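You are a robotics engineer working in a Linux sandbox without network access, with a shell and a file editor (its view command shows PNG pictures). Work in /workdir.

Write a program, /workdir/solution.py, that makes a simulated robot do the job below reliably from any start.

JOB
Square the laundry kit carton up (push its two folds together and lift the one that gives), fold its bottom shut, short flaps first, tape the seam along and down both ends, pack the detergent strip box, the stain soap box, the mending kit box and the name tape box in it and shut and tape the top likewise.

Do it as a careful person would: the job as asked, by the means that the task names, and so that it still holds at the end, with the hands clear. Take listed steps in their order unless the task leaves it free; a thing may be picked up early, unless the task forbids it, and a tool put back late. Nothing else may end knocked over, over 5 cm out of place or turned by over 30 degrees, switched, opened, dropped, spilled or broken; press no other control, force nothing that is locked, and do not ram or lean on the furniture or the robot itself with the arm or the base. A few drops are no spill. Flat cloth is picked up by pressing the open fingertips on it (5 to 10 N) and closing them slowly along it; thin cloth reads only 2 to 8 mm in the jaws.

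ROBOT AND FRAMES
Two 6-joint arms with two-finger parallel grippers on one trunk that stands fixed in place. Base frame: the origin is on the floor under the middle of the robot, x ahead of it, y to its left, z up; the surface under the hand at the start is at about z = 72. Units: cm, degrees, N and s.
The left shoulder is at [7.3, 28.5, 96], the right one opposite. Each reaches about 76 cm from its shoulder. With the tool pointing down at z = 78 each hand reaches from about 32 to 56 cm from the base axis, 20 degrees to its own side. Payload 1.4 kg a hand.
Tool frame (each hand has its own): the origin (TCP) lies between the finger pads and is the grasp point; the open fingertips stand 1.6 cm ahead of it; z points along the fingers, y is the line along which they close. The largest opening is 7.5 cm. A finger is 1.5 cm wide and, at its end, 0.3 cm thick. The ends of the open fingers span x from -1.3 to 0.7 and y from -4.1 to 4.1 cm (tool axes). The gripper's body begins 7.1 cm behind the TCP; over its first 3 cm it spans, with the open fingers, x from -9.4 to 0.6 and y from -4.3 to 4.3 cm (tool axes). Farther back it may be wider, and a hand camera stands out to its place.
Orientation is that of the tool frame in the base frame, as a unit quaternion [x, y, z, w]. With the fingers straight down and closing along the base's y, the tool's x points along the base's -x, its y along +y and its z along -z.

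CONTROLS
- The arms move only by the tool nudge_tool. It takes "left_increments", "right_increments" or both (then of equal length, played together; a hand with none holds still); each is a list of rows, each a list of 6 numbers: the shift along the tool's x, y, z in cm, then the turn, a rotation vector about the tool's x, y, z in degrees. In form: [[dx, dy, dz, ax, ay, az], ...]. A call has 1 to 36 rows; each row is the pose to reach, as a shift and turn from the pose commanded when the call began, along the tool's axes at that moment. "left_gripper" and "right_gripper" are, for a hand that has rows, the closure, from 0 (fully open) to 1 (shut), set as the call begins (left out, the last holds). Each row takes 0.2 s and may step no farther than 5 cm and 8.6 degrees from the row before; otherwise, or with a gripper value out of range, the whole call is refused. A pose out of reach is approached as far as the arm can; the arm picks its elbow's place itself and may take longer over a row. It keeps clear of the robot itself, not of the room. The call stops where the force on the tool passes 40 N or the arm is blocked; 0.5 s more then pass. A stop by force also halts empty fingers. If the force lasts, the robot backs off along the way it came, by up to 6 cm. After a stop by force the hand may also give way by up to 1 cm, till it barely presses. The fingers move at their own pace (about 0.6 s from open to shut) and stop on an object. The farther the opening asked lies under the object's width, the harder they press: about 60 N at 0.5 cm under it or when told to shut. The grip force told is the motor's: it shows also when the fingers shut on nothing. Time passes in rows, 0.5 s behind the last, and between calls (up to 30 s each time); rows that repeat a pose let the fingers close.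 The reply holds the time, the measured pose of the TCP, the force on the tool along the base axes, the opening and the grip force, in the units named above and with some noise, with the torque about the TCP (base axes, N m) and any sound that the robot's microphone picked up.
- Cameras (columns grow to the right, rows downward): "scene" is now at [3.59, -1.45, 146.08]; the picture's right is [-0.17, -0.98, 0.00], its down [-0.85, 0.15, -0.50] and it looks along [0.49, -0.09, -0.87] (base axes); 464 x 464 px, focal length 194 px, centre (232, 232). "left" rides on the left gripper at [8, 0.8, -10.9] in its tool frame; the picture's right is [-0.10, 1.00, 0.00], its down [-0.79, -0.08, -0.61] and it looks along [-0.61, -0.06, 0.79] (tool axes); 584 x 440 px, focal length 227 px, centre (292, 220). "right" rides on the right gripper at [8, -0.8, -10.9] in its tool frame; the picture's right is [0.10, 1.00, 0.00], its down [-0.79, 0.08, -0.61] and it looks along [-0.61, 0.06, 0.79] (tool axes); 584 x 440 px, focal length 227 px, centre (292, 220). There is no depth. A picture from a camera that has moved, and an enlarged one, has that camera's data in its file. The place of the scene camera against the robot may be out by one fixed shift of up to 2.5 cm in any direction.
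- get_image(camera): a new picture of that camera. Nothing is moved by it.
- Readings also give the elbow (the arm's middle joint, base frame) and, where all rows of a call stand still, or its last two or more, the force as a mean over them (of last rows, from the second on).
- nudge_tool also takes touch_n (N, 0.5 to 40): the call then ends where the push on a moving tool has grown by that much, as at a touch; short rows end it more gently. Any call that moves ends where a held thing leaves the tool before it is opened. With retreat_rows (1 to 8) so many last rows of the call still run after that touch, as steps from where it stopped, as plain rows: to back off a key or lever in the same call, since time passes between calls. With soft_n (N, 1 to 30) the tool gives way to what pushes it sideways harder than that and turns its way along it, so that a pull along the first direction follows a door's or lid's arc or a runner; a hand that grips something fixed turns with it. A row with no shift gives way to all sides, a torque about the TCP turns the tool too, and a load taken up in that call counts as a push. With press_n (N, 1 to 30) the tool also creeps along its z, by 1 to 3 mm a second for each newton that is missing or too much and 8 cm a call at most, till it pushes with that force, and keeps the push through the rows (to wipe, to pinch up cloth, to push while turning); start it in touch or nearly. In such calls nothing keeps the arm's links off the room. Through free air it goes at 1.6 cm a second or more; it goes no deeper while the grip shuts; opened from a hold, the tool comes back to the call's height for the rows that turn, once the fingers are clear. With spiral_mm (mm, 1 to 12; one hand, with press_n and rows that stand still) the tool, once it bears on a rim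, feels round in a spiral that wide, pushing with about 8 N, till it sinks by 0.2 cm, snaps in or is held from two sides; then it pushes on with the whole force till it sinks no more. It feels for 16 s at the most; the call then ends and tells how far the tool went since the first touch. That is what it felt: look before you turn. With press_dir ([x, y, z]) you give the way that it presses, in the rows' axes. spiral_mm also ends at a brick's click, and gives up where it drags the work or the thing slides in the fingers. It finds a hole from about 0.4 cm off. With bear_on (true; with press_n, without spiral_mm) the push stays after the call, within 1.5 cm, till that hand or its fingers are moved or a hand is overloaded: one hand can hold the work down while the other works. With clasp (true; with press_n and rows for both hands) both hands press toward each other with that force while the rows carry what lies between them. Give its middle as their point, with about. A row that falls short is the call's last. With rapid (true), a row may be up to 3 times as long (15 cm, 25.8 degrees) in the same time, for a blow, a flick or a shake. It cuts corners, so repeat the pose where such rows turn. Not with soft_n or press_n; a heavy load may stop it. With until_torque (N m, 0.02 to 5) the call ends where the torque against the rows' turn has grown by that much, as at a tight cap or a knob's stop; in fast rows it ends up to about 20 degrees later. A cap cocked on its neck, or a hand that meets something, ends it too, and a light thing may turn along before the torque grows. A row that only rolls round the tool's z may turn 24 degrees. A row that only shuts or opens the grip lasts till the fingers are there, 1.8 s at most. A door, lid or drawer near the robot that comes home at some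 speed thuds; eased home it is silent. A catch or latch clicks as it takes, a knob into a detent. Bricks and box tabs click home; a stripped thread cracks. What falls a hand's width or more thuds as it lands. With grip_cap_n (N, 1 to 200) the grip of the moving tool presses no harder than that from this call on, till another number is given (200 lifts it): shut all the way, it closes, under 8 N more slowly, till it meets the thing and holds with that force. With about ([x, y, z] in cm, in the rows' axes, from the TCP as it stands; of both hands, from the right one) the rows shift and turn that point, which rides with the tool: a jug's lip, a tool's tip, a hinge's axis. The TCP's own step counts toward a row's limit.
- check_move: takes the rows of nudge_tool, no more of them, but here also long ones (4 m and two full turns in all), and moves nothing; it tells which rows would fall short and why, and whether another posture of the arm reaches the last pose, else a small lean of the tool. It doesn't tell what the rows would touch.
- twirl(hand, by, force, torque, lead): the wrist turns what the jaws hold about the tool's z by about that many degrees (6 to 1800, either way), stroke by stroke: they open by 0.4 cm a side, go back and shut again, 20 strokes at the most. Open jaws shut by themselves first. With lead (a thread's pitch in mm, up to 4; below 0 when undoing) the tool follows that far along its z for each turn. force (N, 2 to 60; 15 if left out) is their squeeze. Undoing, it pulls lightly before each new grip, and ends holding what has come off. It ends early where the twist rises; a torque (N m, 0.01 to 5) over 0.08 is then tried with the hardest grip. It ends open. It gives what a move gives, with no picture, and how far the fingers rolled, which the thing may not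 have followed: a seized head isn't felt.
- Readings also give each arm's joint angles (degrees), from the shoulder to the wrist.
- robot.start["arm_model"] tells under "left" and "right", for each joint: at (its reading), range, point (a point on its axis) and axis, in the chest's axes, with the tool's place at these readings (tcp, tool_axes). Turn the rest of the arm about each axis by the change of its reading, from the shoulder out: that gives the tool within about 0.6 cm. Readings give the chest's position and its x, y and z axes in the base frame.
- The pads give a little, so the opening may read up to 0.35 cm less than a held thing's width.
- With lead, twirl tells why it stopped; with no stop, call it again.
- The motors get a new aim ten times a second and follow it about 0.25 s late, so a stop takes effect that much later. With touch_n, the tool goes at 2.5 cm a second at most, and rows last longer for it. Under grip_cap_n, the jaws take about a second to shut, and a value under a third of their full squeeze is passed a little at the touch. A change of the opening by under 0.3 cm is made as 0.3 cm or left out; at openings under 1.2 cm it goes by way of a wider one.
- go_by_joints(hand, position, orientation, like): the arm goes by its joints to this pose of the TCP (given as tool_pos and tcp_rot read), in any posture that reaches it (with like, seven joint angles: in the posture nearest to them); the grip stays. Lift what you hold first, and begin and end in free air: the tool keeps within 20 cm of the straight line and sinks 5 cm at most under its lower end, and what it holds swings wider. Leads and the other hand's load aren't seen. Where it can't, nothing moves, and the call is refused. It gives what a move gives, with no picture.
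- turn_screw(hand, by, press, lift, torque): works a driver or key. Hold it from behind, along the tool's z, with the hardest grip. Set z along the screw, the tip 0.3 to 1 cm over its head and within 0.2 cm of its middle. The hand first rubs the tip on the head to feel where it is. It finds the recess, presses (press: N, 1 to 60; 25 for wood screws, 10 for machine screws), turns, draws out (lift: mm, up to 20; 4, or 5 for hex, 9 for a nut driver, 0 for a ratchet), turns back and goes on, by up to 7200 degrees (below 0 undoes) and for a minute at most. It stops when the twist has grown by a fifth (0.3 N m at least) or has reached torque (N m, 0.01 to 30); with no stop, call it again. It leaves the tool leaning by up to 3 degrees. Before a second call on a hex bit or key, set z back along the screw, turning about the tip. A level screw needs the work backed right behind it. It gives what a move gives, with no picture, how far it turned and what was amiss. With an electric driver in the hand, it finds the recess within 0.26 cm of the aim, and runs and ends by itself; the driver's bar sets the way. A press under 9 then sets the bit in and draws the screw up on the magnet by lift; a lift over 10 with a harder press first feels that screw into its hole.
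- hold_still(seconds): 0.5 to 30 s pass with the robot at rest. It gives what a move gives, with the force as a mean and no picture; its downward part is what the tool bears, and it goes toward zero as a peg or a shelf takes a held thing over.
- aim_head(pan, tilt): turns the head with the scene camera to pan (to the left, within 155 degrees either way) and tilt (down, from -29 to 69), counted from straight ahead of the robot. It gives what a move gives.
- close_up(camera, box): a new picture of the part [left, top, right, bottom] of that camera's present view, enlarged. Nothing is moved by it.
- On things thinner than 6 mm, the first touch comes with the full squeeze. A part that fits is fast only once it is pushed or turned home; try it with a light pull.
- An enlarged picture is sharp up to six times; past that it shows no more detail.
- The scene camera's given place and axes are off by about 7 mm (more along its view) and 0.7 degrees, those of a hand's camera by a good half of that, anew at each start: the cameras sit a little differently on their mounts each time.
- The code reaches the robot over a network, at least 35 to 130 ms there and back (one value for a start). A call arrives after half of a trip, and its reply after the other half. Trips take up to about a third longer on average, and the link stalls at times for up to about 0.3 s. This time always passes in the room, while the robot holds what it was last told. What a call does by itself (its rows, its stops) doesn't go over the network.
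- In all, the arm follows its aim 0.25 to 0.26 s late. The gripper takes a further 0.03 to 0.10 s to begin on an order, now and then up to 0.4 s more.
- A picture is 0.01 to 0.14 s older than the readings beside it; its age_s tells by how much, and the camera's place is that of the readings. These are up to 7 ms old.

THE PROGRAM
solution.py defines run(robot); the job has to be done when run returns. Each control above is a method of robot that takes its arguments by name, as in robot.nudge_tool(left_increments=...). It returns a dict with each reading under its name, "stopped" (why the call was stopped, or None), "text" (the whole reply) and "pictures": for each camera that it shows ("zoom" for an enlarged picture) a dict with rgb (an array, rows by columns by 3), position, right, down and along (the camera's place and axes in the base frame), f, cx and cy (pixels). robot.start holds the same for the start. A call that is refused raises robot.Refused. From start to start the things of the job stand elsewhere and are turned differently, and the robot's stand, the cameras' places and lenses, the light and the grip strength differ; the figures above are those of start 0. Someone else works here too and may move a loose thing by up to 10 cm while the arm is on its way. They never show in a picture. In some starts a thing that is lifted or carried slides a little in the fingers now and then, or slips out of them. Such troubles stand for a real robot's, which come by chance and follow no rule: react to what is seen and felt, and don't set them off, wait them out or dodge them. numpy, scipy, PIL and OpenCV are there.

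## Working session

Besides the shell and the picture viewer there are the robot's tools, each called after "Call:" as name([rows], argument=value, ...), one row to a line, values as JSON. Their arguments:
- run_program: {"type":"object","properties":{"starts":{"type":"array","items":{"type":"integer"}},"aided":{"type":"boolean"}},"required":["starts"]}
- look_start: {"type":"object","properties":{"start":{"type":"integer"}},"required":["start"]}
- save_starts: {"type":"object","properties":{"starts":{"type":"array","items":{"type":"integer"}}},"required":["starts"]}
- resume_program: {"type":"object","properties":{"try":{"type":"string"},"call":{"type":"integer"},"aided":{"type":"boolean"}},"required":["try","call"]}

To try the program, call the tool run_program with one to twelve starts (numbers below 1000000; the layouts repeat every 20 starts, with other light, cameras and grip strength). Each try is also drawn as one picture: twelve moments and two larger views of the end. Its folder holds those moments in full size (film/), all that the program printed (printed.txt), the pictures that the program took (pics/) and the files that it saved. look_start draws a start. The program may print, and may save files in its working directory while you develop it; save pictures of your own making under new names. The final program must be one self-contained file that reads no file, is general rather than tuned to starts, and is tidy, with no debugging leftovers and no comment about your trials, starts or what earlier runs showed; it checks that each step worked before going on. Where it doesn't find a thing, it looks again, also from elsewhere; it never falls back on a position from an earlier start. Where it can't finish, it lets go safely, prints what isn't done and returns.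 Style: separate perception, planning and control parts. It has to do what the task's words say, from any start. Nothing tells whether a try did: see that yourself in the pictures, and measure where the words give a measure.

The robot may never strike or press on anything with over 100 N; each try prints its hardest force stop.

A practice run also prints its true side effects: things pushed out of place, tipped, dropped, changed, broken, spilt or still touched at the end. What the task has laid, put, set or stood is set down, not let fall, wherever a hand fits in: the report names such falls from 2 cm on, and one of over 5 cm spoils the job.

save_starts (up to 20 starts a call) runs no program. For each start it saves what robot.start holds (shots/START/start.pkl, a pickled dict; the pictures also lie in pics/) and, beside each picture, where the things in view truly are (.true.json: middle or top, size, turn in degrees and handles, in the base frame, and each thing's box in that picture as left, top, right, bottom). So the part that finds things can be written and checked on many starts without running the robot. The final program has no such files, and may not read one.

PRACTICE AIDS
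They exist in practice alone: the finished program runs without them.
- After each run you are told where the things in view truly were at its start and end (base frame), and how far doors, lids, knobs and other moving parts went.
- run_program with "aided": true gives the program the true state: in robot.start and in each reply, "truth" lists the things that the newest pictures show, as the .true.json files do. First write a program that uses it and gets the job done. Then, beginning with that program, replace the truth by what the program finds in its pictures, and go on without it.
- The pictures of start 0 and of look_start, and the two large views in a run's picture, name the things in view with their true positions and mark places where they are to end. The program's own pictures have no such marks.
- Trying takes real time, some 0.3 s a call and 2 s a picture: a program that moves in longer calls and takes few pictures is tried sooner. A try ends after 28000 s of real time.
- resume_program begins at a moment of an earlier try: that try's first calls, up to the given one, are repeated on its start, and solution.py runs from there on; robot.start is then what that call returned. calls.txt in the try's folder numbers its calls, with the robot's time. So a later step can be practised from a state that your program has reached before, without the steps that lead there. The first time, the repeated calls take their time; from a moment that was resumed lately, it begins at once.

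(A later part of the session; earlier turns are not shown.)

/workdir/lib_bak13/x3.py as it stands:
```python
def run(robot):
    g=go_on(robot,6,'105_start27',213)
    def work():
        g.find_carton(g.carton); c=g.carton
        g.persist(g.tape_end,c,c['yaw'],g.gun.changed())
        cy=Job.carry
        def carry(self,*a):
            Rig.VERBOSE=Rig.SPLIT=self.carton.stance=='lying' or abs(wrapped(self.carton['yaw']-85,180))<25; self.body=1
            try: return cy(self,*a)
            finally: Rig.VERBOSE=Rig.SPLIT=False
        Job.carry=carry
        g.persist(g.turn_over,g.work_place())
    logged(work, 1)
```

```bash
cd /workdir; cat lib/f_cell.py
```

```text
# ======================================================================================
# The work cell: where things are, looking at them and moving among them
# ======================================================================================

class Cell(Rig):
    """The robot together with what it knows of its surroundings."""

    def __init__(self, robot):
        super().__init__(robot)
        self.board, self.carton, self.gun, self.packets = None, None, None, {}
        self.margin, self.upsets = 4.0, 0
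        self.scene_error = np.zeros(6)
        self.lenses = {'scene': View(robot.start['pictures']['scene'])}
        for side, arm in self.arms.items():
            far_off = shifted(arm.pose, 200 * Z)
            own = limbs(arm.balls() + [0, 0, 200, 0])[:3]
            self.lenses[side] = View(robot.start['pictures'][side], own, far_off @ arm.mount)

    # ---- planning

    def loose(self, but=()):
        return [thing for thing in (self.carton, self.gun, *self.packets.values())
                if thing is not None and not any(thing is skipped for skipped in but)]

    def obstacles(self, but=()):
        return fences(self.board.foot, self.margin) + [
            Cluster(placed(thing.foot, Gun.BALLS)) if isinstance(thing, Gun) else Block(*thing.bounds())
            for thing in self.loose(but)]

    def ranked(self, side, options, way, opening=0.0, but=(), touch=(), avoid=(), load=None):
        arm, chance = self.arms[side], np.random.default_rng(self.upsets)
        options = [(cost + 0.5 * self.upsets * chance.uniform(), choice) for cost, choice in options]
        return choose(arm.kin, options, way, opening, self.obstacles(but) + list(avoid), touch, arm.load if load is None else load)

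    def plan(self, side, options, way, least=-0.5, **limits):
        """The option for which the poses `way(*option)` leave one arm the most room."""
        _, left, choice, _ = self.ranked(side, options, way, **limits)[0]
        if left < least:
            raise Failed(f'the {side} arm has no room for its next move')
        return choice

    def rank_both(self, left, right, opening=0.0, **limits):
        """The room left and the best options for two arms at once; each is given as (options, way)."""
        ranked = [self.ranked(side, *task, opening=opening, **limits) for side, task in (('left', left), ('right', right))]
        return choose_pair([self.left.kin, self.right.kin], ranked, opening)

    def plan_both(self, left, right, least=-0.5, **limits):
        left, *choices = self.rank_both(left, right, **limits)
        if left < least:
            raise Failed('the arms have no room for their next move')
        return choices

    # ---- moving

    def go(self, side, goal, opening=None, but=(), **options):
        """Take one hand to a pose through free air."""
        arm = self.arms[side]
        opening = opening if arm.load is None else None
        width = arm.width if opening is None else max(opening, arm.width)
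        for _ in range(4):
            self.settle(side)
            start, end = arm.kin.solve(arm.aim), arm.kin.solve(goal)
            if arm.kin.margin(end) < -3:
                raise Failed(f'the {side} hand cannot reach where it is needed')
            avoid = self.obstacles(but) + [Block(self.board.foot, [60, 60, 0.01]), Cluster(self.other(side).balls())]
            postures, left = route(arm.kin, arm.q if np.isnan(start).any() else start, end, width, avoid, arm.load)
            needed = arm.kin.balls(np.linspace(arm.q, end, 5), width, arm.load)
            if (left < 0.5 or avoid[-1].distance(needed[-1]) < 1) and self.make_way(self.other(side).side, needed):
                continue
            why = self.follow(side, postures, goal, grip=None if opening is None else {side: opening}, **options)
            if not why:
                return
            if 'other' not in why or not self.make_way(self.other(side).side, needed, 10):
                if self.move(**{side: shifted(arm.pose, 3 * Z)}, speed=8):
                    self.get_free(side)
        raise Upset(f'the {side} arm is blocked')

    def get_free(self, side):
        """Take an arm that cannot go on to a near posture with more room."""
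        arm = self.arms[side]
        q = arm.q + np.random.default_rng(self.upsets).normal(size=(600, 6)) * [8, 8, 10, 12, 14, 10]
        free = room(arm.kin, q, arm.width, self.obstacles() + [Cluster(self.other(side).balls())], load=arm.load)
        sinking = np.maximum(arm.pose[2, 3] - arm.kin.forward(q)[:, 2, 3], 0)
        for i in np.argsort(0.03 * np.abs(q - arm.q).sum(1) + sinking - np.minimum(free, 4))[:6]:
            if self.jump(side, arm.kin.forward(q[i])):
                return

    def go_both(self, left, right, opening=None, **options):
        """Take both hands to their poses, together if the straight ways are free."""
        goals = {'left': left, 'right': right}
        for side in goals:
            self.settle(side)
        ways = {side: np.linspace(arm.kin.solve(arm.aim), arm.kin.solve(goals[side]), 24) for side, arm in self.arms.items()}
        balls = {side: arm.kin.balls(ways[side], OPEN, arm.load) for side, arm in self.arms.items()}
        rooms = [room(arm.kin, ways[side], OPEN, self.obstacles(), load=arm.load) for side, arm in self.arms.items()]
        if all(r.min() > min(2.5, r[0] - 0.3, r[-1] - 0.3) for r in rooms + [apart(balls['left'], balls['right']) - 1]):
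            n = max(2, int(max(np.abs(way[-1] - way[0]).max() for way in ways.values()) / 5.5) + 2)
            rows = {side: list(arm.kin.forward(np.linspace(ways[side][0], ways[side][-1], n)[1:-1])) + [goals[side]]
                    for side, arm in self.arms.items()}
            grip = {side: opening for side, arm in self.arms.items() if opening is not None and arm.load is None}
            if not self.move(**rows, **{'speed': 22, 'spin': 42, 'grip': grip, **options}):
                return
        first = max(self.arms, key=lambda side: apart(balls[side][-1], self.other(side).balls()))
        for side in (first, self.other(first).side):
            self.go(side, goals[side], opening, **options)

    def make_way(self, side, balls, wanted=5.0):
        """Move an idle arm off the space that the other one needs; True if it moved."""
        arm, needed = self.arms[side], Cluster(np.reshape(balls, (-1, 4)))
        if arm.busy or needed.distance(arm.balls()) > wanted - 1:
            return False
        self.settle(side)
        chance = np.random.default_rng(2)
        q = chance.uniform([-60, -45, 50, 10, 55, -60], [60, 30, 135, 78, 125, 60], (1500, 6))
        q[:, 0] += arm.kin.STRAIGHT[0] + 20 * arm.way * -arm.kin.signs[0]
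        avoid = self.obstacles() + [Cluster(self.other(side).balls())]
        free = room(arm.kin, q, arm.width, avoid, load=arm.load)
        q, free = q[free > 2], free[free > 2]
        if not len(q):
            return False
        merit = np.minimum(needed.distance(arm.kin.balls(q, arm.width, arm.load)), wanted + 2) + np.minimum(free, 4)
        best = q[np.argmax(merit - 0.02 * np.abs(q - arm.q).sum(1))]
        return not self.follow(side, route(arm.kin, arm.q, best, arm.width, avoid, arm.load)[0], arm.kin.forward(best))

    # ---- looking

    def view_of(self, camera, picture):
        robot = []
        for side, arm in self.arms.items():
            balls = arm.balls()
            robot += limbs(balls)[:3 if side == camera else None] + ([] if arm.load is None else [balls[-len(arm.load):]])
        if camera == 'scene':
            view = View(picture, robot, corrected(camera_pose(picture), self.scene_error))
        else:
            view = View(picture, robot, self.arms[camera].pose @ self.arms[camera].mount)
            view.posture = self.arms[camera].q
        view.camera = camera
        return view

    def view(self, camera):
        return self.view_of(camera, self.call('get_image', camera=camera)['pictures'][camera])

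    def overview(self, points, spare=6.0):
        """The part of the scene camera's picture round some points, enlarged; None if they lie outside it."""
        lens = self.lenses['scene']
        pixels = lens.project(points, corrected(lens.T, self.scene_error))
        low, high = pixels.min(0), pixels.max(0)
        half = min(max((high - low).max() / 2 + spare * lens.scale(points.mean(0)), 45), lens.size.min() / 2)
        middle = np.clip((low + high) / 2, half, lens.size - half)
        if np.abs(middle - (low + high) / 2).max() > half:
            return None
        box = [int(n) for n in (*(middle - half), *(middle + half))]
        return self.view_of('scene', self.call('close_up', camera='scene', box=box)['pictures']['zoom'])

    def glance(self, shape, spare=6.0):
        """Views of a shape from where the cameras are now."""
        views, (T, half) = [self.overview(shape.corners(), spare)], shape.bounds()
        points = apply(T, np.vstack([CORNERS, 0.5 * CORNERS]) * half)
        for side, arm in self.arms.items():
            lens = self.lenses[side]
            if lens.look_up(lens.clear, lens.project(points, arm.pose @ arm.mount)).mean() > 0.25:
                views.append(self.view(side))
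        return [view for view in views if view is not None]

    def vantage(self, side, points, unlike=(), avoid=(), **where):
        """A pose from which a hand sees the points, near its present one and unlike the given postures."""
        arm = self.arms[side]
        q, merit = vantages(arm.kin, arm.mount, self.lenses[side], points, self.obstacles() + list(avoid), **where)
        if not len(q):
            return None
        merit -= 0.004 * np.abs(q - arm.q).sum(1)
        for taken in unlike:
            merit -= 4 * np.exp(-np.sum(((q - taken) / [22, 30, 30, 30, 22, 45]) ** 2, 1))
        return arm.kin.forward(q[np.argmax(merit)])

    def look_from(self, side, points, **where):
        other = self.other(side)
        T = self.vantage(side, points, avoid=[Cluster(other.balls() + [0, 0, 0, 1])], **where)
        if T is None:
            self.make_way(other.side, np.column_stack([points + 15 * Z, np.full(len(points), 10)]))
            T = self.vantage(side, points, avoid=[Cluster(other.balls())], **where)
        if T is not None:
            self.go(side, T, OPEN, hold=2)
        return self.view(side)

    def back_off(self, shape, elsewhere=False):
        """Take both hands to where they see a shape and do not hide it from the scene camera."""
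        T, half = shape.bounds()
        points, eye = apply(T, CORNERS * (half + [2, 2, 0])), self.lenses['scene'].T[:3, 3]
        sight = Cluster(np.array([[*(T[:3, 3] * (1 - s) + eye * s), 9 * (1 - s)] for s in np.linspace(0.15, 0.8, 8)]))
        goals, avoid = {}, [sight]
        for side in ('right', 'left'):
            arm = self.arms[side]
            goal = self.vantage(side, points, [arm.q] * elsewhere, avoid, near=30, far=52, steep=45)
            goals[side] = arm.aim if goal is None else goal
            avoid.append(Cluster(arm.kin.balls(arm.kin.solve(goals[side]), OPEN) + [0, 0, 0, 1]))
        self.go_both(**goals, hold=2)
        if min(self.left.width, self.right.width) < OPEN - 0.5:
            self.move(self.left.aim, self.right.aim, grip={side: OPEN for side, arm in self.arms.items() if arm.load is None}, hold=2)

    def watch(self, shape, elsewhere=False):
        self.back_off(shape, elsewhere)
        return self.glance(shape, 10)

    def confirm(self, thing):
        """Look once more just before touching a thing, in case someone has moved it."""
        views, others = self.glance(thing, 12), self.loose([thing])
        here = quality(thing, views, 0.7, others)
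        if here < 0.75:
            found = search(search(thing, views, 11, 25, thing.SPACING * 1.3, others=others)[0], views, 1.5, 6, 0.5, others=others)[0]
            there = quality(found, views, 0.7, others)
            print('  confirm', thing.name, round(here, 2), round(there, 2), np.round(gap(found.foot, thing.foot), 1), len(views))
            if gap(found.foot, thing.foot)[0] > 2 and there > max(here + 0.12, 0.5):
                thing.values.update(found.values)
                raise Upset(f'the {thing.name} has been moved')

    def patch(self, x, y, half_x, half_y, height=0.0):
        """Points over a part of the board."""
        return apply(self.board.foot, [[x + i * half_x, y + j * half_y, height] for i in (-1, 0, 1) for j in (-1, 0, 1)])

    def find_carton(self, expected, span=5.0, turn=12.0, instead=(), **doubts):
        """Look at the carton, from more places if need be, and fit it as expected or in another stance; returns the views."""
        self.carton, views, guesses = expected, [], [expected, *instead]
        if expected.limp:
            guesses[1:1], doubts = [expected.changed(spread=spread) for spread in (100, 112)], {**doubts, 'spread': 6}
        for attempt in range(3):
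            views += self.watch(expected, elsewhere=attempt > 0)
            fits = []
            for guess in guesses:
                fits.append(fitted(guess, views, span + 5 * attempt, turn + 15 * attempt, self.loose([expected]), **doubts))
                if fits[-1][1] > 0.72:
                    break
            found, rating = max(fits, key=lambda fit: fit[1])
            if rating > 0.5:
                self.carton = found
                return views
        raise Failed('the carton is not seen as it should be')

    # ---- the first survey

    def survey(self):
        """Find the board and the things on it, and calibrate the arms and cameras on them."""
        views = [self.view_of(camera, picture) for camera, picture in self.robot.start['pictures'].items()]
        carton = search(Carton(36, -12, 70, 'lying', spread=2), views, (22, 16), 50, 3, 2.5)[0]
        carton = search(carton, views, 4, 8, 1.5, 2)[0]
        board = search(Board(carton['x'], carton['y'], carton['yaw'] - 90), views, (8, 0), 24, 2, 2, [carton])[0]
        self.board, self.carton = board, Carton(carton['x'], carton['y'], carton['yaw'], 'stilts')
        self.gun = Gun(*apply(board.foot, [3, -33, 0])[:2], board['yaw'])
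        views = []
        for side, places in (('right', ((0, 0, 14, 20), (0, 0, 12, 18), (0, 6, 14, 18), (0, -8, 14, 16), (0, -26, 15, 18))),
                             ('left', ((0, 0, 14, 20), (0, 0, 12, 18), (0, -3, 14, 18), (0, 12, 14, 16), (2, 30, 16, 16)))):
            for place in places:
                if side == 'right' and not views:
                    self.make_way('left', np.column_stack([self.patch(-6, -6, 8, 10, 25), np.full(9, 8)]))
                taken = [view.posture for view in views if view.camera == side]
                views.append(self.look_from(side, self.patch(*place), unlike=taken, near=28, far=48))
        self.board, self.carton = self.calibrate(board, carton, views)
        self.margin = 0.0
        self.back_off(self.carton)
        self.calibrate_scene()
        self.gun = None
        views.append(self.view('scene'))
        self.gun = self.find(Gun(*apply(self.board.foot, [3, -30, 0])[:2], self.board['yaw']), 'right', (12, 14), 45, views)
        for name in Packet.KINDS:
            guess = Packet(*apply(self.board.foot, [3, 30, 0])[:2], self.board['yaw'], name)
            self.packets[name] = self.find(guess, 'left', (22, 18), 90, views[-3:])

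    def find(self, guess, side, span, turn, views):
        """Find a thing in some views or, failing that, in fresh ones of one hand."""
        others = [thing for thing in self.loose() if thing.COLOURS != guess.COLOURS]
        found, best = guess, 0.0
        for attempt in range(4):
            fit, rating = fitted(guess, views, span, turn, others)
            if rating > best:
                found, best = fit, rating
            if best > 0.5 or (attempt and best > 0.35):
                return found
            wide = guess.foot @ pose(p=[0, 0, 1]), np.append(np.broadcast_to(span, 2) * 0.7, 1)
            points = apply(wide[0], CORNERS * wide[1]) if attempt % 2 or best < 0.2 else found.corners()
            taken = [view.posture for view in views if view.camera == side]
            views = views[-2:] + [self.look_from(side, points, unlike=taken, near=24, far=44)]
        raise Failed(f'the {guess.name} is not found')

    def calibrate(self, board, carton, views):
        """Fit the joints' offsets, the cameras' mounts, the board and the carton to many views at once."""
        place = dict(x=5, y=5, yaw=8)
        spreads = np.tile([1.2, 1.5, 1.5, 3, 2, 2, 0.25, 0.25, 0.25, 0.3, 0.3, 0.3], 2)
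        for _ in range(2):
            carton = search(carton, views, 12, 20, 2, 2)[0]
        board = search(board, views, (6, 8), 10, 1.5, 2, [carton])[0]
        for slack, reaches in ((4, (24, 20, 16, 12, 9, 6, 4)), (1, (12, 8, 6, 4, 3)), (1, (5, 3, 2, 2))):
            if slack == 1:
                aside = apply(inv(board.foot), carton.foot[:3, 3])[1]
                centred = dict(zip('xy', apply(board.foot, [0, aside, 0])))
                board = search(board.changed(**centred), views, (0, 5), 0, 0.5, 0.5, [carton])[0]
            for view in views:
                points, axes, _ = self.arms[view.camera].kin.chain(view.posture)
                view.coupling = np.zeros((6, 24))
                own = view.coupling[:, :12] if view.camera == 'left' else view.coupling[:, 12:]
                own[:3, :6], own[3:, :6] = np.radians(np.cross(axes, view.T[:3, 3] - points)).T, axes.T
                own[:3, 6:9] = own[3:, 9:] = view.T[:3, :3]
                view.doubt = np.array([0.1, 0.1, 0.1, 0.25, 0.25, 0.25]) * slack
            (board, carton), common, _ = refine([board, carton], [place, place], views, reaches, common=spreads)
            for arm, own in zip((self.left, self.right), common.reshape(2, 12)):
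                arm.calibrate(own[:6], pose(spun(own[9:]), own[6:9]))
                for view in views:
                    if view.camera == arm.side:
                        view.posture = view.posture + own[:6]
                        view.T = arm.kin.forward(view.posture) @ arm.mount
            spreads = spreads * 0.4
        for view in views:
            view.doubt = View.DOUBT
        return board, carton

    def calibrate_scene(self):
        """Find how far the scene camera is off, from where it sees the board and the flat carton."""
        view = self.overview(self.carton.corners(), 25)
        seen = search(search(self.carton, [view], 6, 4, 1.2, 1.5)[0], [view], 1.2, 2, 0.4, 0.8)[0]
        guess = np.append(self.carton.foot[:3, 3] - seen.foot[:3, 3], [0, 0, 0])
        view.doubt = np.array([1.5, 1.5, 1.5, 0.7, 0.7, 0.7])
        self.scene_error = refine([self.board, self.carton], [{}, {}], [view], (10, 8, 6, 4, 3, 2), errors=guess)[2][0]
```

```bash
cd /workdir; cat lib/h_turn.py lib/i_flaps.py
```

```text
class Pinch:
    """One of two fingertips that carry the carton between them.

    `stages` lists the carton's motion so far and the hand's turn (a rotation vector), which it follows in part."""

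    def __init__(self, arm, point, normal, stages, height):
        self.arm, self.point, self.normal, self.stages, self.height = arm, point, normal, stages, height
        self.toward = heading(-stages[len(stages) // 2][0][:3, :3] @ normal)
        self.azimuth = heading(point - [*arm.kin.base, 0])

    def pose(self, yaw, lean, veer, share, stage=0, out=0.0, up=0.0, force=0.0):
        motion, turn = self.stages[stage]
        normal = motion[:3, :3] @ self.normal
        R = spun(share * turn * Z) @ spun(turn * (1, 1, 0)) @ leant(self.azimuth + yaw, lean, self.toward + veer)
        T = tip_at(R, apply(motion, self.point) + normal * (bulge(R, -normal, self.height) + out) + up * Z)
        return self.arm.kin.straining(T, -force * normal) if force else T

    def task(self, leans, veers, shares):
        options, last = [], len(self.stages) - 1
        for cost, choice in variants((0, 30, -30, 60, -60, 90, -90), leans, veers, shares):
            off = [apply(self.pose(*choice, k), TIP) - apply(self.stages[k][0], self.point) for k in (0, last)]
            options.append((0.5 * cost + 2.5 * max(0.0, np.linalg.norm(off, axis=1).max() - 0.9), choice))
        return options, lambda *c: [self.pose(*c, 0, 3, 5), *(self.pose(*c, k, 0, 0, 7) for k in range(0, last + 1, 2)), self.pose(*c, last, 3, 5)]


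HANGING = 35.0  # the tube's tilt when it hangs from a hinge of its roof


class Turning(Squaring):
    """Moving the carton about, standing it up and turning it over."""

    def clearance(self, carton):
        """How far a carton would be from the other things, the platform and from overhanging the board."""
        T, half = carton.bounds()
        grid = np.array(list(itertools.product(np.linspace(-1, 1, 7), np.linspace(-1, 1, 7), (-0.95, -0.3, 0.4, 1))))
        balls = np.column_stack([apply(T, grid * half), np.zeros(len(grid))])
        over = np.abs(apply(inv(self.board.foot), balls[:, :3])[:, 0]).max() - 16.5
        return min(4.0 - over, *(obstacle.distance(balls) for obstacle in [PLATFORM, *self.obstacles([self.carton])]))

    def work_place(self):
        """Where the carton is worked on: within reach of both arms, with room to spin it."""
        def merit(place):
            spinning = min(self.clearance(Carton(*place, yaw, 'stilts')) for yaw in range(0, 180, 30))
            return min(spinning, 3.0) - 0.12 * np.linalg.norm((place - WORK_PLACE) * (2, 1))

        return max((apply(self.board.foot, [x, y, 0])[:2] for x in np.linspace(-3, 3, 5) for y in np.linspace(-10, 10, 9)), key=merit)

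    def leftward(self, point):
        """The direction in which two hands best face each other across a point."""
        return unit(unit([*(self.left.kin.base - point[:2]), 0]) - unit([*(self.right.kin.base - point[:2]), 0]))

    def plan_carry(self, points, stages, height, *options):
        """The room left, and both hands' pinches with their choices, for taking two opposite points through stages."""
        normal = unit(points[0] - points[1])
        way = 1 if (stages[len(stages) // 2][0][:3, :3] @ normal) @ self.leftward(points.mean(0)) > 0 else -1
        pinches = [Pinch(arm, point, sign * normal, stages, height)
                   for arm, point, sign in zip(self.arms.values(), points[::way], (way, -way))]
        left, *choices = self.rank_both(*(pinch.task(*options) for pinch in pinches), but=[self.carton])
        return left, pinches, choices

    def carry(self, pinches, choices, squeeze):
        """Close two fingertips on the carton, take it through their stages and let go."""
        def poses(*where):
            return [pinch.pose(*choice, *where) for pinch, choice in zip(pinches, choices)]

        last = len(pinches[0].stages) - 1
        self.go_both(*poses(0, 3, 5), 0.0)
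        self.confirm(self.carton)
        self.move(*poses(0, 2.5), speed=10)
        self.servo(*poses(0, 0.8), tries=1, speed=6)
        asked = squeeze
        for attempt in range(4):
            self.move(*poses(0, 0, 0, asked), speed=4, hold=3)
            felt = np.mean([pinch.arm.force @ pinch.normal for pinch in pinches])
            print('  pinch', round(asked, 1), round(felt, 1), round(np.linalg.norm(self.left.tip - self.right.tip), 1))
            if felt > 0.8 * squeeze or attempt == 3 or self.carton.limp:
                break
            asked += min(squeeze - felt + 1, 0.55 * squeeze)
        ways = zip(*(poses(k, 0, 0, asked) for k in range(1, last + 1)))
        if self.move(*map(list, ways), speed=6, spin=22, hold=2):
            away = unit(self.left.tip - self.right.tip)
            self.move(*([shifted(arm.pose, 3 * arm.way * away + up * Z) for up in (0, 5)] for arm in self.arms.values()), speed=8)
        else:
            self.move(*poses(last, 1.5), speed=4)
            self.move(*poses(last, 3, 5), speed=12)

    def plan_shift(self, start, goal):
        """The best plan for carrying the standing carton from start to goal."""
        turn, plans = goal['yaw'] - start['yaw'], []
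        stages = [(level(*(start.foot[:2, 3] * (1 - s) + goal.foot[:2, 3] * s), start['yaw'] + turn * s, BOARD_Z + up) @ inv(start.foot),
                   Z * turn * (s - 0.5)) for s, up in zip((0, 0.02, 0.25, 0.5, 0.75, 0.98, 1), (0, 0.7, 0.7, 0.7, 0.7, 0.7, 0))]
        rise = start.bounds()[1][2] * 2 - start.rim
        skew = start.limp * (np.clip(0.6 - 0.025 * turn, 0, 1.5) - 7.5 * cos(start['spread']))  # this diagonal keeps the walls square
        for axis in (0, 1):
            normal = start.foot[:3, axis]
            if abs(stages[3][0][:3, :3] @ normal @ self.leftward(goal.foot[:3, 3])) > 0.45:
                points = start.foot[:3, 3] + (start.rim - 3) * Z + np.outer((1, -1), normal * HALF[axis] + skew * start.foot[:3, 1 - axis])
                plans.append(self.plan_carry(points, stages, 3 + rise, (38, 28, 50), (0, 30, -30), (0.6, 0.9, 0.3)))
        return max(plans, key=lambda plan: plan[0], default=(-99, None, None))

    def shift_to(self, x, y, yaw, within=(2.5, 9.0)):
        """Carry the standing carton to a place, stage by stage; `yaw` less the present one is the whole turn."""
        for tries in range(7):
            start = self.carton
            turn = yaw - start['yaw']
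            if math.dist((x, y), (start['x'], start['y'])) < within[0] and abs(turn) < within[1] and start['spread'] < 95 + tries:
                return
            whole = 1 / math.ceil(max(abs(turn), 1) / 100)
            for share in (whole, 0.7 * whole, 0.45 * whole):
                step = start.changed(x=x, y=y, yaw=start['yaw'] + share * turn, spread=90)
                left, pinches, choices = self.plan_shift(start, step)
                if left > 0:
                    break
            else:
                raise Failed('the hands cannot shift the carton')
            self.carry(pinches, choices, 5.0 if self.packets else 9.0)
            self.find_carton(step, 5, 20)
        raise Upset('the carton does not get to its place')

    def plan_tipping(self, toward, place, turn, pinch, reach, height, roll=56.0):
        """A plan for tipping the carton toward a heading so that it ends at a place, turned a little.

        It tips about the foot edge `reach` ahead of its middle; `pinch` is how far ahead of that middle and how high
        the short walls are held, and `height` how high its middle stands."""
        start = level(self.carton['x'], self.carton['y'], toward, BOARD_Z)
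        edge, middle, stages = np.array([reach, 0, 0]), np.array([0, 0, height]), []
        down = level(*place, toward + turn, BOARD_Z) @ pose(p=[-height, 0, 0])
        landing = apply(down, rot(Y, roll) @ (middle - edge))
        for angle, s, up in ((0, 0, 0), (0.15 * roll, 0.1, 0.6), (0.4 * roll, 0.3, 1), (0.7 * roll, 0.6, 1), (roll, 1, 1),
                             (roll, 1, -0.2), (0.7 * roll + 27, 1, -0.3), (0.35 * roll + 58, 1, -0.3), (90, 1, -0.1)):
            R = rot(Z, toward + turn * s) @ rot(Y, angle)
            foot = down[:3, 3] if s == 1 else apply(start, middle) * (1 - s) + landing * s - R @ (middle - edge)
            motion = pose(R, [*foot[:2], BOARD_Z + up]) @ pose(p=-edge) @ inv(start)
            stages.append((motion, R[:, 1] * (min(angle, roll) - roll / 2) + Z * turn * (s - 0.5)))
        points = apply(start, [[pinch[0], side * HALF[0], pinch[1]] for side in (1, -1)])
        return self.plan_carry(points, stages, 12, (55, 45, 65, 35), (0, 20, -20, 40, -40), (0.6,))

    def turn_over(self, place):
        """Tip the carton from its stilts onto a long wall, and on to its shut end."""
        lower, upper = dict.fromkeys(Carton.LOWER, 90), dict.fromkeys(Carton.UPPER, 90)
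        for _ in range(4):
            if self.carton.stance == 'upright':
                return
            if self.carton.stance == 'stilts':
                self.shift_to(*place, self.carton['yaw'] + wrapped(heading(self.leftward(place)) - self.carton['yaw'], 180), (5, 15))
                ways, tipping = (self.carton['yaw'] - 90, self.carton['yaw'] + 90), ((-5, 14), HALF[1], WALL + FLAP)
            else:
                ways, tipping = (self.carton['yaw'] - 90,), ((-3.3, 8), WALL + PLY, HALF[1])
            turn = np.clip(wrapped(heading(self.leftward(place)) - self.carton['yaw'], 180), -20, 20)
            plans = {toward: self.plan_tipping(toward, place, turn, *tipping) for toward in ways}
            toward = max(plans, key=lambda toward: plans[toward][0])
            print('  tip', {round(k): round(v[0], 1) for k, v in plans.items()})
            if plans[toward][0] < -0.5:
                raise Failed('the hands cannot tip the carton')
            self.carry(*plans[toward][1:], 9.0)
            yaw = toward + turn + 90
            stances = [Carton(*place, yaw, 'lying', **upper), Carton(*place, yaw, 'upright', **lower), Carton(*place, yaw, 'stilts', **upper)]
            self.find_carton(stances.pop(self.carton.stance == 'lying'), 9, 20, stances)
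        if self.carton.stance != 'upright':
            raise Upset('the carton has not turned over')

    def raising(self, place, toward):
        """The poses of the lying tube's middle as it is lifted by its near end, swung round and pivoted upright."""
        lying, reach = self.carton, WALL + FLAP

        def tilted(edge, yaw, tilt, up=0.0):
            return level(*edge, yaw, BOARD_Z + up) @ pose(rot(Y, tilt)) @ pose(p=[-reach, 0, HALF[1]])

        yaw, edge = lying['yaw'] - 90, place - HALF[1] * rot(Z, toward)[:2, 0]
        start = tilted(lying.foot[:2, 3] + reach * rot(Z, yaw)[:2, 0], yaw, 0)
        hanging, stages = tilted(edge, toward, HANGING, 1.5), [start]
        for s, tilt, up in ((0, 16, 0), (0, HANGING, 1.5), (0.33, HANGING, 1.5), (0.67, HANGING, 1.5)):
            T = tilted((0, 0), yaw + wrapped(toward - yaw) * s, tilt, up)
            T[:2, 3] = start[:2, 3] * (1 - s) + hanging[:2, 3] * s
            stages.append(T)
        return stages + [hanging] + [tilted(edge, toward, tilt) for tilt in np.linspace(HANGING, 90, 7)]

    def stand_up(self, place):
        """Take the lying tube by the roof's near flap, let it hang, and pivot it upright on its far end."""
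        lying, plans = self.carton, []
        stages = {toward: self.raising(place, toward) for toward in (-80, -72, -90, 70, 80)}
        hull = np.array(list(itertools.product(np.linspace(-1, 1, 9), np.linspace(-1, 1, 5), (-1, 1)))) * [WALL + FLAP, *HALF]
        hulls = {toward: np.column_stack([np.vstack([apply(T, hull) for T in way]), np.zeros(len(way) * len(hull))])
                 for toward, way in stages.items()}
        free = {toward: min(obstacle.distance(balls) for obstacle in [PLATFORM, *self.obstacles([lying])]) for toward, balls in hulls.items()}

        def way(along, veer, roll, bend, toward):
            z, y = rot(Z, veer) @ X, Z * roll
            grip = pose(np.column_stack([np.cross(y, z), y, z]), [-WALL - FLAP + 2.4, along, HALF[1] - PLY])
            start, bends = stages[toward][0], [bend, bend - 6] + [24] * 5 + [22, 20, 17, 14, 11, 8]
            bent = start @ shifted(turned(grip, Y, bend, grip[:3, 3]), 0.8 * Z)
            held = [T @ turned(grip, Y, angle, [-WALL, 0, HALF[1]]) for T, angle in zip(stages[toward], bends)]
            return [shifted(bent, -3.2 * start[:3, 0] + 3.5 * Z), shifted(bent, -2.3 * start[:3, 0]), bent, *held, shifted(held[-1], 4 * Z)]

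        for side, arm in self.arms.items():
            options = variants(np.array([3, 0, 5.5, -3]) * arm.way, np.array([35, 50, 20, 62, 0]) * -arm.way, (1, -1), (30, 37, 44), stages)
            options = [(0.5 * cost + 0.03 * choice[3] + max(0.0, 2 - free[choice[4]]), choice) for cost, choice in options]
            plans.append((*self.ranked(side, options, way, 5.0, but=[lying])[0][:3], side))
        _, left, choice, side = max(plans, key=lambda plan: plan[0])
        print('  stand', side, round(left, 1), np.array(choice), round(free[choice[4]], 1))
        if left < -0.5:
            raise Failed('no hand can stand the carton up')
        arm, poses = self.arms[side], way(*choice)
        self.make_way(self.other(side).side, np.vstack([*arm.kin.balls(arm.kin.solve(np.array(poses)), OPEN), hulls[choice[4]][::3]]))
        self.go(side, poses[0], 5.0)
        self.confirm(lying)
        self.reach(**{side: poses[1:3]}, speed=8)
        self.move(**{side: poses[3]}, speed=3, grip={side: 0.0}, hold=2)
        self.move(**{side: poses[4:9]}, speed=8, spin=25, hold=3)
        self.move(**{side: shifted(poses[9], -2.5 * Z)}, speed=1.5, touch_n=4)
        low = np.clip(arm.aim[2, 3] - poses[9][2, 3], -2.5, 1.0) - 0.15
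        self.move(**{side: [shifted(T, low * Z * k) for T, k in zip(poses[10:-1], (1, 1, 0.9, 0.7, 0.4, 0))]}, speed=5)
        self.move(**{side: shifted(arm.aim, -2 * Z)}, speed=2, touch_n=4)
        self.move(**{side: arm.aim}, grip={side: 4.0}, hold=3)
        self.move(**{side: shifted(arm.aim, 7 * Z)}, speed=10)
        self.find_carton(Carton(*place, choice[4] - 90, 'stilts'), 9, 20, [lying, lying.changed(x=place[0], y=place[1], yaw=choice[4] + 90)])
        if self.carton.stance == 'lying':
            raise Upset('the carton has fallen back')


class Folding(Turning):
    """Folding the upper flaps of the standing carton shut, each hand from its own side of the seam."""
    # A fingertip's ways: how far out from the middle and how high over the rim, the tool's lean and the push in N.
    FLARE = ((8.3, 10.0, 36), (8.6, 5.8, 36), (12.0, 5.6, 35), (14.2, 4.8, 33), (15.5, 3.7, 31), (12.5, 6.0, 34), (12.0, 11.0, 36))
    SPLAY = ((7.3, 5.7, 42), (9.0, 5.2, 42), (10.2, 4.6, 42), (6.5, 6.0, 42), (6.5, 11.0, 42))
    SHORT = ((11.2, 5.7, 35), (9.7, 5.2, 33), (8.2, 4.3, 31), (7.0, 2.9, 28), (6.3, 1.2, 26),
             (6.6, -2.0, 22, -1), (7.3, -3.4, 18, -2), (8.3, -4.1, 15, -3), (9.0, -4.5, 13, -4), (9.5, -4.7, 12, -5))
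    LONG = ((12.0, 11.0, 34), (11.3, 6.3, 28), (8.8, 6.0, 26), (7.4, 5.5, 28), (6.0, 4.9, 32), (4.6, 4.2, 38), (3.4, 2.8, 44), (2.9, 0.6, 46))

    def seam(self, carton=None):
        """A frame in the middle of the carton's rim, x along the seam and away from the robot."""
        carton = carton or self.carton
        return level(carton['x'], carton['y'], wrapped(carton['yaw'] + 20, 180) - 20, BOARD_Z + carton.rim)

    def plan_flaps(self, options, steps, at, touch=(), sides=('left', 'right')):
        """For each hand, what gives its poses for some steps; `at(arm, *choice, *step)` is a hand's pose."""
        arms = [self.arms[side] for side in sides]
        tasks = [(options, lambda *c, arm=arm: [at(arm, *c, *step[:3]) for step in steps]) for arm in arms]
        if len(arms) == 2:
            choices = self.plan_both(*tasks, but=[self.carton], touch=touch)
        else:
            choices = [self.plan(*sides, *tasks[0], -2.0, but=[self.carton], avoid=[Cluster(self.other(*sides).balls())])]
        return [lambda *steps, arm=arm, c=c: [at(arm, *c, *step) for step in steps] for arm, c in zip(arms, choices)]

    def plan_shorts(self, steps):
        S, (T, half) = self.seam(), self.carton.changed(**{'long+': -12, 'long-': -12}).parts()
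        squaring = np.clip(0.17 * (90 - self.carton['spread']), -2.5, 2.5)

        def at(arm, yaw, tilt, out, height, lean, push=0.0, down=0.0):
            R, (out, height) = rot(Y, tilt * arm.way) @ tool_down(-arm.way * yaw, lean), (np.resize(v, 2)[int(arm.way < 0)] for v in (out, height))
            tip = [-arm.way * out, arm.way * np.interp(height, (-3.5, 1, 4.5, 5.7), (2.8, 0, squaring, squaring - 0.8)), height - 0.4]
            return arm.kin.straining(S @ tip_at(R, tip), push * arm.way * S[:3, 0] - down * Z)

        return self.plan_flaps(variants((85, 72, 98, 60), (0, 7, -7, 14)), steps, at, [Block(T[i], half[i]) for i in (5, 7)])

    def over_long(self, arm, yaw, along, out, height, lean, push=0.0, down=0.0):
        S = self.seam()
        T = S @ tip_at(tool_down(-arm.way * yaw, lean), [along, arm.way * out, height])
        return arm.kin.straining(T, -push * arm.way * S[:3, 1] - down * Z)

    def plan_longs(self, steps):
        return self.plan_flaps(variants((80, 65, 95, 50), (0, -2, 2)), steps, self.over_long)

    def approach(self, left, right, steps):
        """Bring both fingertips over the carton and down to where they begin their push."""
        self.go_both(*left(steps[0]), *right(steps[0]), 0.0)
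        self.confirm(self.carton)
        self.move(*left(steps[1]), *right(steps[1]), speed=8)

    def flare(self, plan, steps, seconds):
        """Bend two opposite flaps outward."""
        left, right = plan(steps)
        self.approach(left, right, steps)
        self.march(left(*steps[2:5]), right(*steps[2:5]))
        self.wait(seconds)
        self.move(left(*steps[5:]), right(*steps[5:]), speed=8)

    def flare_longs(self):
        """Take the long flaps out of the short ones' way."""
        leaning = np.clip(max(self.carton['long+'], self.carton['long-']), 0, 40)
        out, height = min(4.4, HALF[1] - FLAP * sin(leaning) - 1.2), FLAP * cos(leaning) - 1.7
        self.flare(self.plan_longs, ((out, 10.5, 42), (out, height, 42)) + self.SPLAY, 3)
        self.carton = self.carton.changed(**{'long+': -12, 'long-': -12})

    def open_wide(self):
        """Flare all four flaps, to let a hand in between them."""
        self.flare_longs()
        self.flare(self.plan_shorts, self.FLARE, 5)
        self.find_flaps(-28, -12)

    def give_way(self):
        """Take both fingertips off flaps that do not fold."""
        away = unit((self.left.tip - self.right.tip) * (1, 1, 0))
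        self.move(*([shifted(arm.pose, arm.way * out * away + up * Z) for out, up in ((0.5, 0), (3, 1.5), (3, 9))] for arm in self.arms.values()), speed=8)
        return False

    def fold_shorts(self, packed):
        """Fold the short flaps far past the level, so that they stay there; False if they jam.

        In the packed carton the far one goes only as far as the goods, and is held there for longer."""
        ends = ('short-', 'short+')[::1 if self.seam()[:3, 0] @ self.carton.foot[:3, 0] > 0 else -1]
        flared = np.radians([max(0.0, -self.carton[name]) for name in ends])
        out = 13.5 + FLAP * np.sin(flared)
        start = (out + 0.4, 10.0, 36), (out, FLAP * np.cos(flared) - 1.85, 36)
        left, right = self.plan_shorts(start + self.SHORT)
        self.approach(left, right, start)
        self.servo(*left(start[1]), *right(start[1]), tries=1)
        if not self.march(left(*self.SHORT[:5]), right(*self.SHORT[:5])):
            return self.give_way()
        if packed:
            self.move(right=right(*self.SHORT[5:7]), speed=2, touch_n=6)
            self.move(right=shifted(self.right.aim, -0.7 * Z), speed=2)
        if not self.move(left(*self.SHORT[5:]), None if packed else right(*self.SHORT[5:]), speed=3, hold=2, touch_n=24):
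            for _ in range(1 + 2 * packed):
                self.wait(20)
        leaving = (7.4, -3.0, 19), (7.0, 0, 25), (7.0, 4, 30), (7.0, 11, 40)
        ways = [way(leaving[int(arm.tip[2] - self.seam()[2, 3] > -2.7)], *leaving[1:]) for arm, way in ((self.left, left), (self.right, right))]
        self.move(*ways, speed=7)
        return True

    def fold_longs(self):
        """Fold both long flaps at once and press their creases; False if they are held up by the short ones."""
        left, right = self.plan_longs(self.LONG)
        self.approach(left, right, self.LONG)
        if not self.march(left(*self.LONG[2:7]), right(*self.LONG[2:7])):
            return self.give_way()
        self.move(left(*self.LONG[7:]), right(*self.LONG[7:]), speed=4)
        self.move(left((2.9, 0.4, 46, 0, 10)), right((2.9, 0.4, 46, 0, 10)), speed=2)
        self.wait(20)
        leaving = (3.3, 2.6, 44), (5, 6, 44), (9, 12, 40)
        self.move(left(*leaving), right(*leaving), speed=8)
        return True

    def find_flaps(self, short, long, span=4.0, turn=10.0):
        """Find the carton, whose upper flaps are expected at about these angles, and the angles that they have."""
        expected = self.carton.changed(spread=90, **dict(zip(Carton.UPPER, (short, long) * 2)))
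        views = self.watch(expected)
        carton = search(expected, views, span, turn, 1.0)[0]
        for _ in range(2):
            for part, name in ((5, 'long+'), (7, 'long-')):
                carton = scan(carton, name, np.arange(-45, 92, 5), views, part, self.board)
            for part, name in ((4, 'short+'), (6, 'short-')) if min(carton['long+'], carton['long-']) < 35 else ():
                carton, shut = scan(carton, name, np.arange(105, -75, -5), views, part, self.board), carton.changed(**{name: 90})
                if carton[name] > 80 or (short > 80 and quality(shut, views, 0.35, parts=[part]) > 0.8):
                    carton = shut
            free = [name for name in Carton.UPPER if name[0] == 'l' or carton[name] < 70] + ['spread'] * (carton.stance == 'stilts' and long < 20)
            carton, rating = fitted(carton, views, 1.5, 5, self.loose([self.carton]), **dict.fromkeys(free, 6))
        self.carton = carton
        if rating < 0.5:
            self.find_carton(carton, **dict.fromkeys(free, 6))

    def fold_shut(self, packed):
        """Fold the short flaps and then the long ones."""
        place = self.work_place()
        if packed:
            self.find_flaps(-28, -15)
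        for attempt in range(5):
            self.shift_to(*place, self.carton['yaw'] + wrapped(-26 - self.carton['yaw'], 180), (5, 14))
            if attempt or max(self.carton['long+'], self.carton['long-']) > -4:
                self.flare_longs()
            self.find_flaps(90 if self.fold_shorts(packed) else 0, -12)
            if min(self.carton['short+'], self.carton['short-']) > 80:
                self.find_flaps(90, 52 if self.fold_longs() else 0)
                if min(self.carton['long+'], self.carton['long-']) > 35:
                    return
        raise Failed('the flaps do not fold shut')
```

```bash
cd /workdir; cat lib/m_job.py lib/x3.py lib/x4.py
```

```text
# ======================================================================================
# The job
# ======================================================================================

class Job(Packing):
    """The steps in their order, each begun afresh after an upset."""

    def __init__(self, robot):
        super().__init__(robot)
        self.home = None
        self.steps = [('find the things', self.begin),
                      ('square the carton up', self.square_up),
                      ('stand it on its top flaps', self.stand),
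                      ('fold the bottom shut', lambda: self.fold_shut(False)),
                      ('tape the bottom', self.tape),
                      ('turn the carton over', lambda: self.turn_over(self.work_place())),
                      ('pack the four boxes', self.fill),
                      ('fold the top shut', lambda: self.fold_shut(True)),
                      ('tape the top', self.tape),
                      ('put the tape gun back', self.finish)]

    def persist(self, step, *arguments):
        for self.upsets in range(5):
            try:
                return step(*arguments)
            except Upset as upset:
                print(f'{upset}; trying again')
                self.let_go()
                self.find_again()
        raise Failed('it went wrong too often')

    def let_go(self):
        """Lift the hands, and put what they hold back where they took it."""
        self.move(*(shifted(arm.pose, 5 * Z * (arm.busy or arm.held is not None)) for arm in self.arms.values()), speed=8)
        for side, arm in self.arms.items():
            arm.busy, arm.astray = False, True
        for side, arm in self.arms.items():
            thing = arm.held
            if thing is not None and arm.load is not None:
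                try:
                    self.lay_gun(thing) if isinstance(thing, Gun) else self.set_down(side, thing)
                except Upset as upset:
                    print(upset)
            if arm.held is not None:
                below = (arm.pose @ inv(arm.hold))[:, 3]
                fallen = thing.changed(x=below[0], y=below[1])
                if isinstance(thing, Gun):
                    self.gun = fallen
                else:
                    self.packets[thing.name] = fallen
                self.release(side, OPEN, arm.aim)

    def find_again(self):
        if self.carton.stance == 'lying' and not self.carton['short+']:
            self.find_tube(self.carton, 10, 20)
        else:
            self.find_carton(self.carton, 8, 20)

    def begin(self):
        self.survey()
        self.home = self.gun.changed()

    def stand(self):
        if self.carton['spread'] < 80:
            self.square_up()
        self.stand_up(self.work_place())

    def tape(self):
        spot = self.taping_spot()
        rack = self.gun_place(spot)
        if self.carton.stance == 'upright':
            rack = self.gun.changed()
        yaw = self.carton['yaw'] + wrapped(spot['yaw'] - self.carton['yaw'], 180)
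        print('  tape', round(spot['x']), round(spot['y']), spot['yaw'], np.round(self.taping_room(spot)[0], 1), np.round(list(rack.values.values())))
        for turn in (0, -180):
            self.persist(self.tape_end, spot, yaw + turn, rack)

    def fill(self):
        side, spot = self.packing_spot()
        print('  fill', side, round(spot['x']), round(spot['y']), spot['yaw'])
        self.persist(self.shift_to, spot['x'], spot['y'], self.carton['yaw'] + wrapped(spot['yaw'] - self.carton['yaw'], 180))
        if self.carton['short+'] > -15:
            self.persist(self.open_wide)
        for name in Packet.KINDS:
            if name in self.packets:
                self.persist(self.pack, name, side, spot)

    def finish(self):
        self.move_gun(self.home)
        self.find_carton(self.carton)
        points = np.vstack([thing.corners() for thing in self.loose()])
        for side in self.arms:
            self.make_way(side, np.column_stack([points, np.zeros(len(points))]), 11)

    def work(self):
        try:
            while self.steps:
                self.persist(self.steps[0][1])
                del self.steps[0]
        except Failed as failure:
            print(f'Stopped: {failure}. Not done: ' + '; '.join(name for name, _ in self.steps) + '.')
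            self.let_go()
def run(robot):
    g=go_on(robot,7,'108')
    def work():
        g.body=2; cy=Job.carry
        def carry(self,*a):
            Rig.VERBOSE=Rig.SPLIT=True
            try: return cy(self,*a)
            finally: Rig.VERBOSE=Rig.SPLIT=False
        Job.carry=carry
        fc=Job.find_carton
        def find_carton(self,*a,**k):
            v=fc(self,*a,**k); self.show('found'); return v
        Job.find_carton=find_carton
        g.persist(g.fold_shut,False)
    logged(work, 1)
def run(robot):
    logged(lambda: Job(robot).work())
```

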